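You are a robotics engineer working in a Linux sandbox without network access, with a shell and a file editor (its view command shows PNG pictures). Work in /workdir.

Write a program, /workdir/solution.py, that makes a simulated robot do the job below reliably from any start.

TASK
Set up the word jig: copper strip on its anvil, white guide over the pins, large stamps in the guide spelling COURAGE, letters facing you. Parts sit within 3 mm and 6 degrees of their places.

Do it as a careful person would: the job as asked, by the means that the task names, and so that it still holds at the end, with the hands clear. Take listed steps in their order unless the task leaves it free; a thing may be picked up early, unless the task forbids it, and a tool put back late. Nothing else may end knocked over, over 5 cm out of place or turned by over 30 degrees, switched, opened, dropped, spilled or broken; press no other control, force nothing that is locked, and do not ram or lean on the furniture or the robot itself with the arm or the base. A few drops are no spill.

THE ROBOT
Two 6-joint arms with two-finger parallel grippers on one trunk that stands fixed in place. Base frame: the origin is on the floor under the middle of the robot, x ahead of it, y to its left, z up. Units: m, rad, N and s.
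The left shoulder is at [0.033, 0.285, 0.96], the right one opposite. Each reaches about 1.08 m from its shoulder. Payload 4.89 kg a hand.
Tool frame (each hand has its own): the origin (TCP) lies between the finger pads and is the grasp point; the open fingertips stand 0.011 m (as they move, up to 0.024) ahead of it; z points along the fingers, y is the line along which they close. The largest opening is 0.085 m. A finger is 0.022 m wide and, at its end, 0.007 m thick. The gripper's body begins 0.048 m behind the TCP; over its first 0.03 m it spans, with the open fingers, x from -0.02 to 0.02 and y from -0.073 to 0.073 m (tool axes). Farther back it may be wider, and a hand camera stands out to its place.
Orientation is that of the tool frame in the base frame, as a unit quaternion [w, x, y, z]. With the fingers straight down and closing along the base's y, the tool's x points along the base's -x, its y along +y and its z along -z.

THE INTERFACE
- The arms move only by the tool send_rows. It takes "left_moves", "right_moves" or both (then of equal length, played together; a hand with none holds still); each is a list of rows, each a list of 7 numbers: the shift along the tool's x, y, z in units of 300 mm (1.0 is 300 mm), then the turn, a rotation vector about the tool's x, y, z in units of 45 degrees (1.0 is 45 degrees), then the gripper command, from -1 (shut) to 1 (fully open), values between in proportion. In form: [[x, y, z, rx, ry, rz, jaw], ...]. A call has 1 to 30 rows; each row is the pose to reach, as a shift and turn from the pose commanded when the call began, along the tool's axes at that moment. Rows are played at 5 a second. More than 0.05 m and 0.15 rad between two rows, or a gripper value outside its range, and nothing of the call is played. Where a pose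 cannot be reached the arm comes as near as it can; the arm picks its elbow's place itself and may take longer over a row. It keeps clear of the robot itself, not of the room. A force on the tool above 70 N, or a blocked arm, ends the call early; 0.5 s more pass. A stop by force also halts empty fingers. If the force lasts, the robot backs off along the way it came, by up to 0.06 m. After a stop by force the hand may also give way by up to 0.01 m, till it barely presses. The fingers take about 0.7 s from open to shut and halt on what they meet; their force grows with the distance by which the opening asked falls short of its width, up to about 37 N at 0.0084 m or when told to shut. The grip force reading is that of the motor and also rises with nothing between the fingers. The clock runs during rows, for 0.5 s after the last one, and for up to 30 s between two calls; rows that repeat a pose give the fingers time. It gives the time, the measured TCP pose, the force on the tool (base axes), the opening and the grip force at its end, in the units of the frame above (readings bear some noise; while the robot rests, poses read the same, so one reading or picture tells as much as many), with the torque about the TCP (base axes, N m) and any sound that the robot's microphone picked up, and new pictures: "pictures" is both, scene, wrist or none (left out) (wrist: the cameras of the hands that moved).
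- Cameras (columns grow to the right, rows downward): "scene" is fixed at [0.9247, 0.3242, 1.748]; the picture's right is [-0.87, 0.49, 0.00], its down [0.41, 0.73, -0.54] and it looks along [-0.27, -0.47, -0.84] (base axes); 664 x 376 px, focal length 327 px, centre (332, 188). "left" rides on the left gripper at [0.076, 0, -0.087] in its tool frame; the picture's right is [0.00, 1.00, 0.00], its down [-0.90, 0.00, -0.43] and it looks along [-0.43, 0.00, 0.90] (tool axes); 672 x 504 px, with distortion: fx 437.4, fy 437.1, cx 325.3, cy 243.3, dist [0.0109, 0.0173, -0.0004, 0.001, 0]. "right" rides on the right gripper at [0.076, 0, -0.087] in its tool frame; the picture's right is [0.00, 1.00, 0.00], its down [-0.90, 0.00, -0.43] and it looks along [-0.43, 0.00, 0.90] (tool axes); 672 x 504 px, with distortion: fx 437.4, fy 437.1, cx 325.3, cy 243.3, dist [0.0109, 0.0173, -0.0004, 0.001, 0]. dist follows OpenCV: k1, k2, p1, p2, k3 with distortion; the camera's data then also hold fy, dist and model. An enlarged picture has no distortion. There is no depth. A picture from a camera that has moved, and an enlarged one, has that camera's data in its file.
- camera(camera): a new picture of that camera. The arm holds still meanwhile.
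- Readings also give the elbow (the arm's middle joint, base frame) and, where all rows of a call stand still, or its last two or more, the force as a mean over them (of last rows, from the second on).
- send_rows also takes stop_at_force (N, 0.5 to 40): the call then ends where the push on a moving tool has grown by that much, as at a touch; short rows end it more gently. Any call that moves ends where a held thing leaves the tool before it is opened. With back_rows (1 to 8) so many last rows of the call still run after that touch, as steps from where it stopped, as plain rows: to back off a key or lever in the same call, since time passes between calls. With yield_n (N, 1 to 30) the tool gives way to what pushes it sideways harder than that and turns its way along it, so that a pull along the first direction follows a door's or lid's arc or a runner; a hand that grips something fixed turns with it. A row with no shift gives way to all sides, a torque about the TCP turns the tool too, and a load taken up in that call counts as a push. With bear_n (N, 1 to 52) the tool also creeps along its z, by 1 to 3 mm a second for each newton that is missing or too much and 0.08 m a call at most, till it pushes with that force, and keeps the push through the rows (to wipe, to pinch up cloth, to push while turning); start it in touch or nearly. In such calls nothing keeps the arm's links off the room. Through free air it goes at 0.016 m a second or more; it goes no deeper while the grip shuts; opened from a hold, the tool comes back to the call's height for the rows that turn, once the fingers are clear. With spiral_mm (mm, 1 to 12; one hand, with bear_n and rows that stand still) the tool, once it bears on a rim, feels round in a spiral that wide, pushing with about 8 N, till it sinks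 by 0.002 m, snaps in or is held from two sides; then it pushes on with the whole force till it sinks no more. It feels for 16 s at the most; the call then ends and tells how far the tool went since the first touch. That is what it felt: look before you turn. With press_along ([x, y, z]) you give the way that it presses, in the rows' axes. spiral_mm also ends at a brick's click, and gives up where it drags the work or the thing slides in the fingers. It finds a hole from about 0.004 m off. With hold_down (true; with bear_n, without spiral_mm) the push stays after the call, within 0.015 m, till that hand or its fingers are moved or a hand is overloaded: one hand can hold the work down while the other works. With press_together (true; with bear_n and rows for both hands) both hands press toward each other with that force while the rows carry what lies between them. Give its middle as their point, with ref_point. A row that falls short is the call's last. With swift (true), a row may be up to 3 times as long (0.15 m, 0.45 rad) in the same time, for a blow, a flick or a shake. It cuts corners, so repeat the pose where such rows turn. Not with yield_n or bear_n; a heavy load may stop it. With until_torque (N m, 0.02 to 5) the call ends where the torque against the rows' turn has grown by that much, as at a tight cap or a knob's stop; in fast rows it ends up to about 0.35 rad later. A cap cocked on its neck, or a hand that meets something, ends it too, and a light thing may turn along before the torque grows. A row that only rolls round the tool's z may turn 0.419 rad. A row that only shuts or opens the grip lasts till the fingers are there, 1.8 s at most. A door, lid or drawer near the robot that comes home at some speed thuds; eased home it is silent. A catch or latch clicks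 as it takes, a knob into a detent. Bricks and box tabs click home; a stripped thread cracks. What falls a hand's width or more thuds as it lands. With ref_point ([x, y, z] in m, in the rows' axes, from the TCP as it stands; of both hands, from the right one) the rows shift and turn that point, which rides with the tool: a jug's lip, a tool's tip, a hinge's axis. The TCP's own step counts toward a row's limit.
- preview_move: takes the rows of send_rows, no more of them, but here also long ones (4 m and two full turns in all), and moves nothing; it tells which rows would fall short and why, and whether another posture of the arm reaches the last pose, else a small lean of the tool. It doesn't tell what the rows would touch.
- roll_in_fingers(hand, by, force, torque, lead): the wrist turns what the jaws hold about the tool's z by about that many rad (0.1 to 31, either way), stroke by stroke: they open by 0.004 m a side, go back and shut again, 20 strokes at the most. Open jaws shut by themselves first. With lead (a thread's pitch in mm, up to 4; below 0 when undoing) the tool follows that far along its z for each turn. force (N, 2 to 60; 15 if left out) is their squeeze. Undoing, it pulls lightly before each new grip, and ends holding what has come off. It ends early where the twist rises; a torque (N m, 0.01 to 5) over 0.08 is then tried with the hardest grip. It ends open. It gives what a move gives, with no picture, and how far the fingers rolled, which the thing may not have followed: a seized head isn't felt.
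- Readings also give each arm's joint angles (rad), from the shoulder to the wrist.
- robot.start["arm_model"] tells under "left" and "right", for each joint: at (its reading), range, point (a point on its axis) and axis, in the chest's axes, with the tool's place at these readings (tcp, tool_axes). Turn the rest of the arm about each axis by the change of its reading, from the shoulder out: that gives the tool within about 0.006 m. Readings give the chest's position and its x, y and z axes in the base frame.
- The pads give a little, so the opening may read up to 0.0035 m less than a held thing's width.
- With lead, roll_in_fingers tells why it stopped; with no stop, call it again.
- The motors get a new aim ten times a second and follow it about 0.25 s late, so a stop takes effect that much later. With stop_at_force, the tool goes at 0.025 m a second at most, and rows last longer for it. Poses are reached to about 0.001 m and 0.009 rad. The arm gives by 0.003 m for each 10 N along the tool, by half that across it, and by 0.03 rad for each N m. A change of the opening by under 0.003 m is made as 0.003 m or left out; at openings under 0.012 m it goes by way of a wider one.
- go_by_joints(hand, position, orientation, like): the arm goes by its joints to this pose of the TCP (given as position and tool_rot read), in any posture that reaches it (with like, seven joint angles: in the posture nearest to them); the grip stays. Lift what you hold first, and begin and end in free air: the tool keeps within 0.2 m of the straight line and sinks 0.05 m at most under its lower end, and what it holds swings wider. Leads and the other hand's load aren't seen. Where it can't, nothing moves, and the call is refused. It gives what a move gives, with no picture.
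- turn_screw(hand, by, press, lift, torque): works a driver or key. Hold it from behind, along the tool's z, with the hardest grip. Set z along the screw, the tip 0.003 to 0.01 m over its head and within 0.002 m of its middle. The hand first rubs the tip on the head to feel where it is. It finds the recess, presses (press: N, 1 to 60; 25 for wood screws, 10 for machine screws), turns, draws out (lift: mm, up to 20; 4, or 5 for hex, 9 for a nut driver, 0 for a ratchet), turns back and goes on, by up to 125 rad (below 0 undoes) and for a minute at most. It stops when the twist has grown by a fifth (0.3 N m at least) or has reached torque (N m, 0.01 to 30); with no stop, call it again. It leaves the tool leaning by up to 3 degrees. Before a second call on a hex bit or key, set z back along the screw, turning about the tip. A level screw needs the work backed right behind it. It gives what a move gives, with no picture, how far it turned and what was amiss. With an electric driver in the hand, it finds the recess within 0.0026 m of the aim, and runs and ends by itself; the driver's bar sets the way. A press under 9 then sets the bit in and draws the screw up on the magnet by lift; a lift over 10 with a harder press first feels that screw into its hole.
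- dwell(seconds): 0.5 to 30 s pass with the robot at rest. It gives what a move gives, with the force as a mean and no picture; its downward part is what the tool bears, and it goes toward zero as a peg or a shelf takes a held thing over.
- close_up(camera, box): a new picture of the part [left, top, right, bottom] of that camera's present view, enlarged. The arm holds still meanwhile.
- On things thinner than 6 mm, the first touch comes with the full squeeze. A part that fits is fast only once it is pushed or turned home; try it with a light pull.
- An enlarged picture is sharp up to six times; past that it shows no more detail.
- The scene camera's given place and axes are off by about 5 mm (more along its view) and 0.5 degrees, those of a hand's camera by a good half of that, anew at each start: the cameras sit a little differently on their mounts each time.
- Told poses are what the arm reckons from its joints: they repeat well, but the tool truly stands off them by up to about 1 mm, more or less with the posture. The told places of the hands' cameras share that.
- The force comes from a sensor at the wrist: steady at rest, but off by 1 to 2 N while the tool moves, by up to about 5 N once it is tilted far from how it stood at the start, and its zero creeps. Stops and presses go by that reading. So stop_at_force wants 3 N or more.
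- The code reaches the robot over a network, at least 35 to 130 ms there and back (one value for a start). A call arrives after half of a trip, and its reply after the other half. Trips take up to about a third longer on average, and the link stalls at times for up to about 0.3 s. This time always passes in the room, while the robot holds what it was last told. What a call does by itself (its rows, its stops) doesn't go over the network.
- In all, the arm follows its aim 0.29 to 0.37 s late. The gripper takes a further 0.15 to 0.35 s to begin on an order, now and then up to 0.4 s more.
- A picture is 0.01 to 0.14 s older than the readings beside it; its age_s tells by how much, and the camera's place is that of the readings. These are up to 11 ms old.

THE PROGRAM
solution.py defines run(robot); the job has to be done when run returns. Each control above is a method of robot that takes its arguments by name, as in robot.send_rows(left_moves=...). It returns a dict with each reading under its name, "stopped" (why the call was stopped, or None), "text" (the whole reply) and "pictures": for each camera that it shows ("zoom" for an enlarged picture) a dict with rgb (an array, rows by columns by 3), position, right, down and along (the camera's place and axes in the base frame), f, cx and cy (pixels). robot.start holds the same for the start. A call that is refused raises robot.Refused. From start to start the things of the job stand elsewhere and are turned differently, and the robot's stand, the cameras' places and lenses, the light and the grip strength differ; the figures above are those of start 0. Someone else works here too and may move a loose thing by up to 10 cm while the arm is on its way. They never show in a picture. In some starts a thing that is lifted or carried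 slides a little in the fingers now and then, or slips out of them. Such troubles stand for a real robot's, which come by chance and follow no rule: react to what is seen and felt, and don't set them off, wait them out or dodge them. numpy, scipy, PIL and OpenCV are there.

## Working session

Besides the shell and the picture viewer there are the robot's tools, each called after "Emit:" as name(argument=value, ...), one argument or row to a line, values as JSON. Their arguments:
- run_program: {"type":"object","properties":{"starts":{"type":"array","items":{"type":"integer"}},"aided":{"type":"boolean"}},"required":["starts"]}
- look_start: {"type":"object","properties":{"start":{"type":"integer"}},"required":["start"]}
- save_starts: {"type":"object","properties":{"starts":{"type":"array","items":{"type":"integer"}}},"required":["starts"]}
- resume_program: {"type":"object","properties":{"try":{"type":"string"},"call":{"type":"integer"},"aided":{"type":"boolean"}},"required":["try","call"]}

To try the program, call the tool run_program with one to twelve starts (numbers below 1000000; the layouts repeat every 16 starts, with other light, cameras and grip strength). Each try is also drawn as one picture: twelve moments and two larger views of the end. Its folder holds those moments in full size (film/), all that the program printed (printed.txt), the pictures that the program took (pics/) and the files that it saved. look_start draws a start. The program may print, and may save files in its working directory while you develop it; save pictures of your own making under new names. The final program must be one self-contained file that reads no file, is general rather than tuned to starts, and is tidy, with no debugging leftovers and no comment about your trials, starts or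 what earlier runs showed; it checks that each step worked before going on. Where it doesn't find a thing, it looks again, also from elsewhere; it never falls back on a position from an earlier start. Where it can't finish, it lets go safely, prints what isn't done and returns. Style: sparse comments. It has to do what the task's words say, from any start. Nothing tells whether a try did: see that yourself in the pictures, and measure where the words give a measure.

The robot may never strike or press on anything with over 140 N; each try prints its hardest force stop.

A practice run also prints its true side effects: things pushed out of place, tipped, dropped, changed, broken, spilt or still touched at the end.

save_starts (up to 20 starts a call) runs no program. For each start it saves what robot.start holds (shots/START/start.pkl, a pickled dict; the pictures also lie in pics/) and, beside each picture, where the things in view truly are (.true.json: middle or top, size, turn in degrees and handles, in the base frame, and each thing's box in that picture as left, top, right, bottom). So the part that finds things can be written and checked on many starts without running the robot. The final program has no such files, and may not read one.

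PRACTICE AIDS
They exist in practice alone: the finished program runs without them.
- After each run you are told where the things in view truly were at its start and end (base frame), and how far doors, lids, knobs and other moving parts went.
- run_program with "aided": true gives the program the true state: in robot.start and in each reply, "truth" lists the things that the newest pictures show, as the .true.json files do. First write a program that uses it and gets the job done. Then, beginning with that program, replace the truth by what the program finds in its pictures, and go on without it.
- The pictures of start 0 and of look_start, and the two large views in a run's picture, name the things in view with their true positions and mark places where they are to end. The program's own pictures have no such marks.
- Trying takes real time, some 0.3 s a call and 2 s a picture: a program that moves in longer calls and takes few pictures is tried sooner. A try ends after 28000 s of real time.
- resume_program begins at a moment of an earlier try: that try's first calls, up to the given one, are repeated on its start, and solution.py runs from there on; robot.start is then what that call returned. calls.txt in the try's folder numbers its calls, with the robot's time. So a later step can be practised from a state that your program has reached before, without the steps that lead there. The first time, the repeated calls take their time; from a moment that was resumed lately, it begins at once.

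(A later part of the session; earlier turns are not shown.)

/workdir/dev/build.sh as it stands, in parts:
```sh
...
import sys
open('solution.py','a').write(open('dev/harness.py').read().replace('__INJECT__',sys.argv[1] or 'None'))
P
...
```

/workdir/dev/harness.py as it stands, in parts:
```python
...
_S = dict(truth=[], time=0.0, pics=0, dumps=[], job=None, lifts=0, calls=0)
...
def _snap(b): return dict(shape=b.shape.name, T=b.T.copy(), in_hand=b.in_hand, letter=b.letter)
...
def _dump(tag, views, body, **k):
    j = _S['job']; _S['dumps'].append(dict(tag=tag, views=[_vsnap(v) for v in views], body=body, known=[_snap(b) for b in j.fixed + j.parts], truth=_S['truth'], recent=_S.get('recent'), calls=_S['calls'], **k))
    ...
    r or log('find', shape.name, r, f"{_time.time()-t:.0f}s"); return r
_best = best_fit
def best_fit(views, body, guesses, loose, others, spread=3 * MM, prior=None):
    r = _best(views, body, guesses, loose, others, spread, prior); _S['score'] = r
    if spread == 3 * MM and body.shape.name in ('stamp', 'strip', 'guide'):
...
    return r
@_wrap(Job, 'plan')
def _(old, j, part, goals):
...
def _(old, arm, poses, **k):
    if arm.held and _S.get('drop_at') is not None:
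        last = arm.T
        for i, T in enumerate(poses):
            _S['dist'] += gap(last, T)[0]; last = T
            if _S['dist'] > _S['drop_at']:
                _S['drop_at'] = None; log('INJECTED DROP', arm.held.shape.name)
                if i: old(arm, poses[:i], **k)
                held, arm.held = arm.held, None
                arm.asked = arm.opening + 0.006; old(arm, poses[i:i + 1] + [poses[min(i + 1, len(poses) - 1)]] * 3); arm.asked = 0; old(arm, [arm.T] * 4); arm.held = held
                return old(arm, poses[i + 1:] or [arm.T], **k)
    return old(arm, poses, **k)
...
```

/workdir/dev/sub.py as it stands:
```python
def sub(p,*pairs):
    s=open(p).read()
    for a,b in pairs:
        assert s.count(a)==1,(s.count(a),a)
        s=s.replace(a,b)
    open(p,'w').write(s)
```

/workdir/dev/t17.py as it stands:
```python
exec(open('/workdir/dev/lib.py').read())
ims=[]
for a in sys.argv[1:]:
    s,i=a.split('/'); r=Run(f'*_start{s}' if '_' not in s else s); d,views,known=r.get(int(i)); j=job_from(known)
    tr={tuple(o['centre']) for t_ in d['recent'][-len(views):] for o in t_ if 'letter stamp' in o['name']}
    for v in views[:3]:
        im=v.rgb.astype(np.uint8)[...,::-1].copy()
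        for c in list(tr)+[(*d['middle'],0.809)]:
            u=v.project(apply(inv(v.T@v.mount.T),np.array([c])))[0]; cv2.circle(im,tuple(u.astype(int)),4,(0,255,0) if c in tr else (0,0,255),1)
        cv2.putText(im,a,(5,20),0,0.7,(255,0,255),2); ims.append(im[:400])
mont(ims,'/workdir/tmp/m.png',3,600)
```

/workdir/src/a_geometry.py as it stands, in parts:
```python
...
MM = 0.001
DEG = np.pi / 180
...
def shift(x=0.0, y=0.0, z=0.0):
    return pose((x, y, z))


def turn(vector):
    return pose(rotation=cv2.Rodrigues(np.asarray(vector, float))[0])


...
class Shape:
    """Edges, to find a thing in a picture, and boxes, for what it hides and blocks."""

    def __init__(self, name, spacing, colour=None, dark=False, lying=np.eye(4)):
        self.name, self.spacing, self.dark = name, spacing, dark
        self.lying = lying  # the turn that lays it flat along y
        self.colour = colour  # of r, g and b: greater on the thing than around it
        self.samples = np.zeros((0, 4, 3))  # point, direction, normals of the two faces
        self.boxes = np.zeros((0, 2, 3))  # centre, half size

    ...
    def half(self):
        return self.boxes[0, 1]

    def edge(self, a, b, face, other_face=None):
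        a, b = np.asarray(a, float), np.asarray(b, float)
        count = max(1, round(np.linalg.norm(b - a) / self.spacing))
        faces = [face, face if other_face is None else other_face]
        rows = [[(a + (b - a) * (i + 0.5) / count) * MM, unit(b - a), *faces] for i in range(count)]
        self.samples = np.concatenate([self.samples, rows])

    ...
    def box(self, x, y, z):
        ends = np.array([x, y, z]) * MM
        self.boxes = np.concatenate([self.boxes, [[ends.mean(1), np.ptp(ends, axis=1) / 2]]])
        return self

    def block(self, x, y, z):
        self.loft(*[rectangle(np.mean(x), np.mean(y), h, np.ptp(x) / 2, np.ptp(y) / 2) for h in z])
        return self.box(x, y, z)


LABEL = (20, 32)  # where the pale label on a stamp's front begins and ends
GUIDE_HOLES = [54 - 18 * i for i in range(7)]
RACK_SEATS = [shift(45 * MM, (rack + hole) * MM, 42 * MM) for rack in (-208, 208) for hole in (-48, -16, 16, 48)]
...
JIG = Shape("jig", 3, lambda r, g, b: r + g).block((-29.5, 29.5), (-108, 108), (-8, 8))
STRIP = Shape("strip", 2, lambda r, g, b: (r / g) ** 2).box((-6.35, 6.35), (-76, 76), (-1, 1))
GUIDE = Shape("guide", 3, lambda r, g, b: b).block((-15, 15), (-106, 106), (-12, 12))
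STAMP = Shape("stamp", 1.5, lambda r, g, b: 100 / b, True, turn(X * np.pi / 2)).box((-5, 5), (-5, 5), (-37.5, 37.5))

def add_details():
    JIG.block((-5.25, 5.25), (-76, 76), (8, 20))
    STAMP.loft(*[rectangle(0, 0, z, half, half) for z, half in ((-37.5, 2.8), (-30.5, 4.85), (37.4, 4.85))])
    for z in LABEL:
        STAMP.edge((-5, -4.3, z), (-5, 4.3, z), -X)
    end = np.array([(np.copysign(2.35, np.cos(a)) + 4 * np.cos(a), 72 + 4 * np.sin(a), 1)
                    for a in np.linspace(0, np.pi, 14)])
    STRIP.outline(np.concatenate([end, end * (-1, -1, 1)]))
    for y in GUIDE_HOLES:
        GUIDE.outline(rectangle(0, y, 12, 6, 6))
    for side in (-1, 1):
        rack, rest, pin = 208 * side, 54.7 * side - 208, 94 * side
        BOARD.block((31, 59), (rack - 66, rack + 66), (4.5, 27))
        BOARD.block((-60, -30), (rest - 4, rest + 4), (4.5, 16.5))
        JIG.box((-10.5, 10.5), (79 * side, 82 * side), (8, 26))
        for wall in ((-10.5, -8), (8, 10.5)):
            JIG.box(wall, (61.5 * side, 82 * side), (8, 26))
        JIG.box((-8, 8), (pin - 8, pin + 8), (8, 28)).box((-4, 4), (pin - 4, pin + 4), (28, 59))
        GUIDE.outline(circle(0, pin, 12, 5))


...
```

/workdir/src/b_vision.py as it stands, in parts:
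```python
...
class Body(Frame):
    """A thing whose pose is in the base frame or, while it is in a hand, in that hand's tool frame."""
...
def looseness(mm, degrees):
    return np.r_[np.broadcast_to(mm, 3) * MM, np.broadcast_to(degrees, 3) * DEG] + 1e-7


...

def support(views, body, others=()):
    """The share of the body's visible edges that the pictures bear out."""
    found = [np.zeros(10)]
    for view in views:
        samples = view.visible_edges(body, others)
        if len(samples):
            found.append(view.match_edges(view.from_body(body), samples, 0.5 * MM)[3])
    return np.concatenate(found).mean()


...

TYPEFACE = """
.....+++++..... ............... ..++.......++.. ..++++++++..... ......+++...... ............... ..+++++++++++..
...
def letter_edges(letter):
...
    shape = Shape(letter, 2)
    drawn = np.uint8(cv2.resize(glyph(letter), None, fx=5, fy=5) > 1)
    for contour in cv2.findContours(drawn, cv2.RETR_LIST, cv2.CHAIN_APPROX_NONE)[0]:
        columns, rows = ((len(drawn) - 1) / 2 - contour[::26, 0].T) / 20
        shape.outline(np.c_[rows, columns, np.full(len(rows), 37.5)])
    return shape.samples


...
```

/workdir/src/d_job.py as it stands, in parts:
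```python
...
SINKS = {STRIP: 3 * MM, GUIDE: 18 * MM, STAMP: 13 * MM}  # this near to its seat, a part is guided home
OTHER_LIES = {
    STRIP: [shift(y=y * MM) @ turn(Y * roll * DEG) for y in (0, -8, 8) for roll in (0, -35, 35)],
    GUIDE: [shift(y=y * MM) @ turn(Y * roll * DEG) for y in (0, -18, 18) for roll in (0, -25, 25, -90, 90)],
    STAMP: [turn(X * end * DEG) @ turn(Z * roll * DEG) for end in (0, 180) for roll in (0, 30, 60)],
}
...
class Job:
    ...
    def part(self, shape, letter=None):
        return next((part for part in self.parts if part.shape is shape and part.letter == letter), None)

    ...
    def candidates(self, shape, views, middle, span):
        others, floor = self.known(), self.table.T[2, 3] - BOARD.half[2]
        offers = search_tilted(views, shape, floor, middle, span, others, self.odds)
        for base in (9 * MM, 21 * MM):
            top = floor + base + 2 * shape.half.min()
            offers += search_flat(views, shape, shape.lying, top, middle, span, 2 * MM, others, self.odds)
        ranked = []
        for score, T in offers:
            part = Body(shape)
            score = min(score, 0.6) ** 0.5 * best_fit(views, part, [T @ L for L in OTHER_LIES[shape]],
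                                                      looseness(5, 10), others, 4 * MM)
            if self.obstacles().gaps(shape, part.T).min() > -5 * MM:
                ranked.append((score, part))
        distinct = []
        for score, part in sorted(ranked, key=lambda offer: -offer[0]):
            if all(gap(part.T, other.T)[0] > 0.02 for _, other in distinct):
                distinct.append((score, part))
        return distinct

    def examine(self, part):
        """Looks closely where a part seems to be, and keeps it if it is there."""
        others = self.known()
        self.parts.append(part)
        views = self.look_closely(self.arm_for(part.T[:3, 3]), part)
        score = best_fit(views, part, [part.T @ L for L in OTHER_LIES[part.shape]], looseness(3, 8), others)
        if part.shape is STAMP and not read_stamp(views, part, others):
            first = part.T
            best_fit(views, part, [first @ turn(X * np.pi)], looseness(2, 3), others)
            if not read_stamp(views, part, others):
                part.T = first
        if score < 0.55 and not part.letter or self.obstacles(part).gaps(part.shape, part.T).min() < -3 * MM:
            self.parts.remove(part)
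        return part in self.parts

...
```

View /workdir/tmp/m.png

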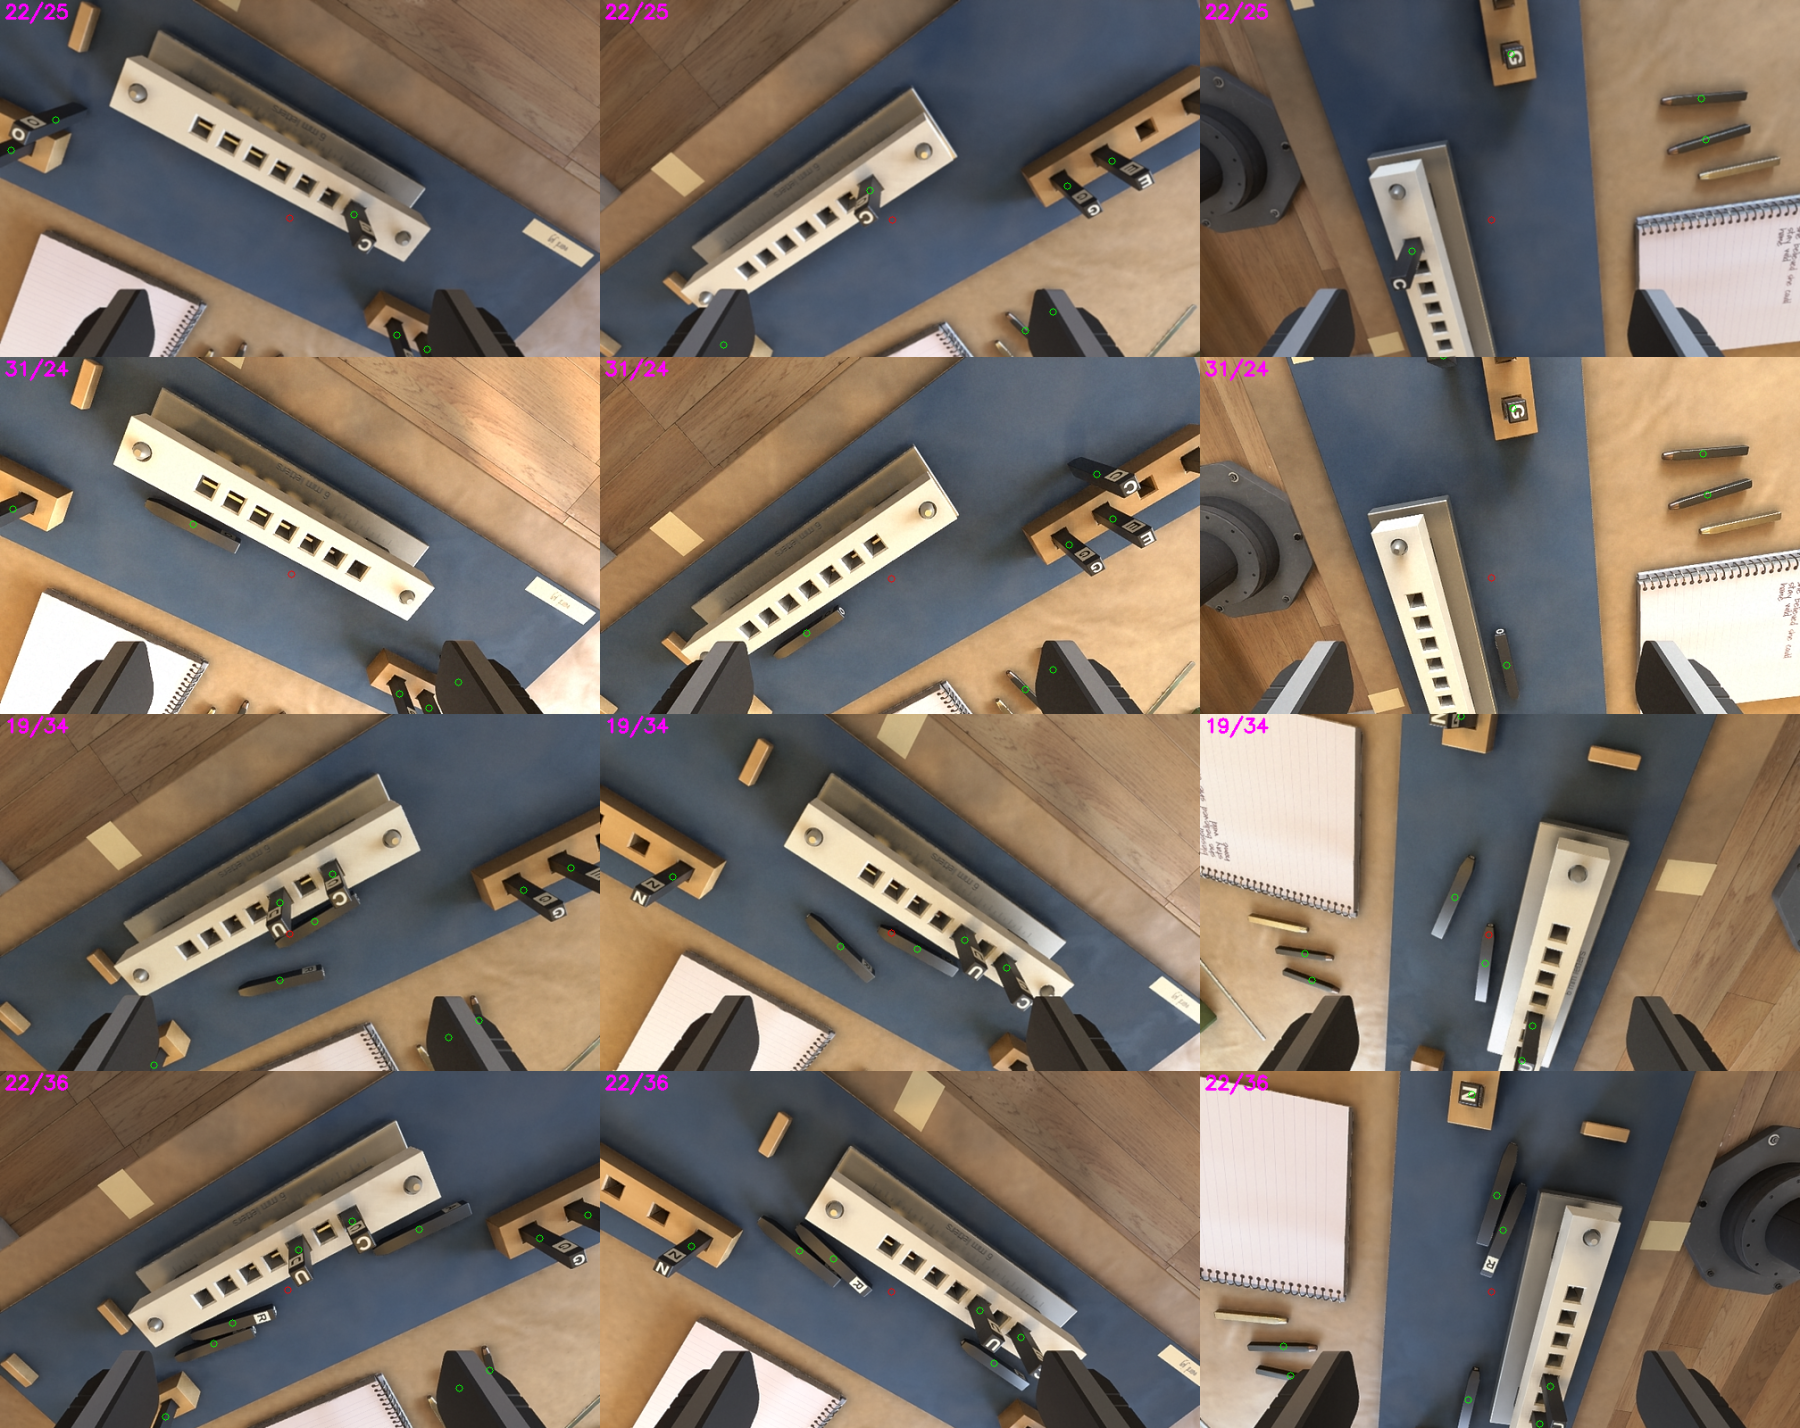

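```bash
cd /workdir && python - <<'P'
exec(open('dev/sub.py').read())
sub('src/a_geometry.py',("""    for z in LABEL:
        STAMP.edge((-5, -4.3, z), (-5, 4.3, z), -X)
""",""),("LABEL = (20, 32)  # where the pale label on a stamp's front begins and ends\n",""))
sub('src/b_vision.py',
('''    """The outline of a letter on a stamp's head."""
    shape = Shape(letter, 2)
''','''    """The outline of a letter on a stamp's head, and the ends of the pale label on its front."""
    shape = Shape(letter, 1.5)
    for z in (20, 32):
        shape.edge((-5, -4.3, z), (-5, 4.3, z), -X)
'''),
("""TYPEFACE = ""","""def locate(views, body, others, loose):
    \"\"\"Fits a long thing whose roll, ends and place along its length are all uncertain.\"\"\"
    axis = np.eye(3)[body.shape.half.argmax()]
    best_fit(views, body, [body.T @ turn(axis * roll * DEG) for roll in body.shape.rolls], loose, others)
    ends = [np.eye(4), turn(X * np.pi)] if body.shape is STAMP else [np.eye(4)]
    slid = [body.T @ shift(*axis * along * MM) @ end for along in np.arange(-38, 39, 2) for end in ends]
    slid.sort(key=lambda T: -support(views, Body(body.shape, T), others, 1.2 * MM))
    return best_fit(views, body, slid[:3], loose, others, 2 * MM)


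TYPEFACE = """),
("def support(views, body, others=()):","def support(views, body, others=(), spread=0.5 * MM):"),
("samples, 0.5 * MM)[3])","samples, spread)[3])"))
sub('src/a_geometry.py',
("""    def __init__(self, name, spacing, colour=None, dark=False, lying=np.eye(4)):
        self.name, self.spacing, self.dark = name, spacing, dark
""","""    def __init__(self, name, spacing, colour=None, rolls=(), dark=False, lying=np.eye(4)):
        self.name, self.spacing, self.dark = name, spacing, dark
        self.rolls = rolls  # about its length, in degrees: first guesses at how it lies
"""),
("(r / g) ** 2).box","(r / g) ** 2, (0, -35, 35)).box"),
("lambda r, g, b: b).block((-15","lambda r, g, b: b, (0, -25, 25, -90, 90)).block((-15"),
("lambda r, g, b: 100 / b, True, turn(X * np.pi / 2)).box(","lambda r, g, b: 100 / b, (0, -30, 30), True, turn(X * np.pi / 2))\nSTAMP.box("))
s=open('src/d_job.py').read()
a=s.index('OTHER_LIES = {'); b=s.index('}\n',s.index('STAMP: [turn',a))+2
open('src/d_job.py','w').write(s[:a]+s[b:])
sub('src/d_job.py',
("""            part = Body(shape)
            score = min(score, 0.6) ** 0.5 * best_fit(views, part, [T @ L for L in OTHER_LIES[shape]],
                                                      looseness(5, 10), others, 4 * MM)
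""","""            part = Body(shape, T)
            score = np.clip(score, 0, 0.6) ** 0.5 * locate(views, part, others, looseness(5, 10))
"""),
("score = best_fit(views, part, [part.T @ L for L in OTHER_LIES[part.shape]], looseness(3, 8), others)","score = locate(views, part, others, looseness(3, 8))"))
sub('dev/harness.py',("return old(arm, poses[i + 1:] or [arm.T], **k)","return old(arm, [arm.T])"),
("""_best = best_fit
def best_fit(views, body, guesses, loose, others, spread=3 * MM, prior=None):
    r = _best(views, body, guesses, loose, others, spread, prior); _S['score'] = r
    if spread == 3 * MM and body.shape.name in ('stamp', 'strip', 'guide'):
        _dump('close', views, dict(_snap(body), T=guesses[0]), after=_snap(body), score=r); _S.setdefault('reads', []).append(f'fit{r:.2f}')
    return r
""","""_best, _locate = best_fit, locate
def best_fit(*a, **k):
    _S['score'] = _best(*a, **k); return _S['score']
def locate(views, body, others, loose):
    b = _snap(body); r = _locate(views, body, others, loose)
    if loose[0] < 4 * MM: _dump('close', views, b, after=_snap(body), score=r); _S.setdefault('reads', []).append(f'fit{r:.2f}')
    return r
"""))
P
sed -i "s/if 'letter stamp' in o\['name'\]/if o['name'] in NAMES['stamp']/" dev/t16.py dev/t17.py; OMP_NUM_THREADS=1 python dev/t16.py v
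```

```text
17/26 9s true 0.47^ | false 0.63(10, -18, 16) | near 
17/29 9s true 0.20^ 0.45^ | false 0.35(168, -36, -13) | near 
17/32 9s true 0.00^ | false 0.39(152, -88, 6) | near 0.24
17/35 9s true 0.43^ 0.00^ | false 0.31(167, -47, -12) | near 
17/38 9s true 0.32 0.00 0.00 | false 0.23(-5, 6, 73) | near 0.32 0.17
17/41 8s true 0.47 0.00 0.00 | false 0.41(-7, 44, 13) | near 0.26
17/42 20s true 0.32 0.00 0.00^ 0.00 0.30 0.00^ | false 0.27(3, -5, 62) | near 
19/26 10s true 0.50^ | false 0.33(67, 175, 9) | near 
19/34 9s true 0.00 0.54 | false 0.31(34, 29, 29) | near 0.41
19/37 9s true 0.00 0.54 0.45 | false 0.31(34, 20, 30) | near 0.42
19/40 8s true 0.00 0.00 0.45 0.00 | false  | near 0.37
19/41 9s true  | false 0.37(70, 228, 4) | near 0.40
19/42 20s true 0.33 0.00 0.00 0.00 | false 0.25(3, -20, 61) | near 0.31
22/22 9s true  | false 0.41(137, -60, 20) | near 
22/25 9s true  | false 0.38(167, -100, -13) | near 
22/33 9s true 0.51 0.49 | false 0.36(163, -51, -7) | near 0.27
22/36 9s true 0.31 0.48 0.00 | false 0.37(163, -52, -7) | near 0.28
22/39 9s true 0.00 0.51 0.44^ | false 0.46(69, -179, 8) | near 0.31
22/42 8s true 0.44 0.00 0.00 0.00 | false 0.38(161, -97, -6) | near 0.36
22/43 20s true 0.00 0.00 0.00 0.00 0.00 | false 0.40(69, 202, 8) | near 
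30/21 9s true 0.49^ | false 0.26(131, -34, 39) | near 
30/24 10s true 0.00^ 0.00^ | false 0.31(134, -52, 25) | near 
30/32 9s true 0.00 0.00 0.21^ | false 0.30(160, -27, 1) | near 0.41 0.31
30/35 8s true 0.54 0.00 0.47 | false 0.36(168, -36, -13) | near 0.34 0.27
30/38 8s true 0.54 0.00 0.00 | false 0.42(67, -180, 9) | near 0.34
30/41 7s true 0.44 0.00 0.00 | false 0.44(69, -215, 9) | near 0.29
31/21 8s true  | false 0.62(7, -5, 14) | near 
31/24 8s true 0.00 | false 0.29(-4, 15, 63) | near 0.42
31/33 8s true 0.00 0.49^ | false 0.32(148, -47, 7) | near 0.47
31/36 8s true 0.00 0.00^ 0.56 | false 0.37(66, -178, 9) | near 0.41
31/39 9s true 0.43 0.21^ 0.55 | false 0.43(69, -178, 8) | near 
31/42 8s true 0.00 0.41^ 0.56 | false 0.44(69, -178, 8) | near 0.41
31/43 20s true 0.00 0.00 0.00^ 0.00 0.00 0.00 | false 0.17(73, 227, 36) | near 0.35 0.33
n 82 first 26 top3 32 missed 48
```

```bash
cd /workdir && ls && ls dev runs | head -100 && wc -l src/*.py && cat dev/build.sh
```

```text
__pycache__
dev
pics
runs
shots
solution.py
src
start0
tmp
dev:
ba.py
base.py
build.sh
collect.py
harness.py
lib.py
meas1.py
mont.py
reach.py
show.py
sub.py
t1.py
t10.py
t11.py
t12.py
t13.py
t14.py
t15.py
t16.py
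t17.py
t2.py
t3.py
t4.py
t5.py
t6.py
t7.py
t8.py
t9.py
tri.py
v7.py

runs:
002_start1
003_start8
004_start8
005_start8
006_start1
006_start10
006_start11
006_start12
006_start13
006_start14
006_start15
006_start24
006_start3
006_start6
006_start7
006_start9
007_start0
007_start1
007_start2
007_start4
007_start5
007_start8
008_start1
009_start0
009_start2
009_start4
009_start5
010_start17
010_start19
010_start22
010_start23
010_start30
010_start31
  182 src/a_geometry.py
  363 src/b_vision.py
  179 src/c_motion.py
  542 src/d_job.py
 1266 total
#!/bin/bash
# build.sh [final | inject-expression]
cd /workdir; cat src/[a-d]_*.py > solution.py
if [ "$1" != final ]; then python - "$1" <<'P'
import sys
open('solution.py','a').write(open('dev/harness.py').read().replace('__INJECT__',sys.argv[1] or 'None'))
P
fi
python -m py_compile solution.py && wc -l solution.py
```

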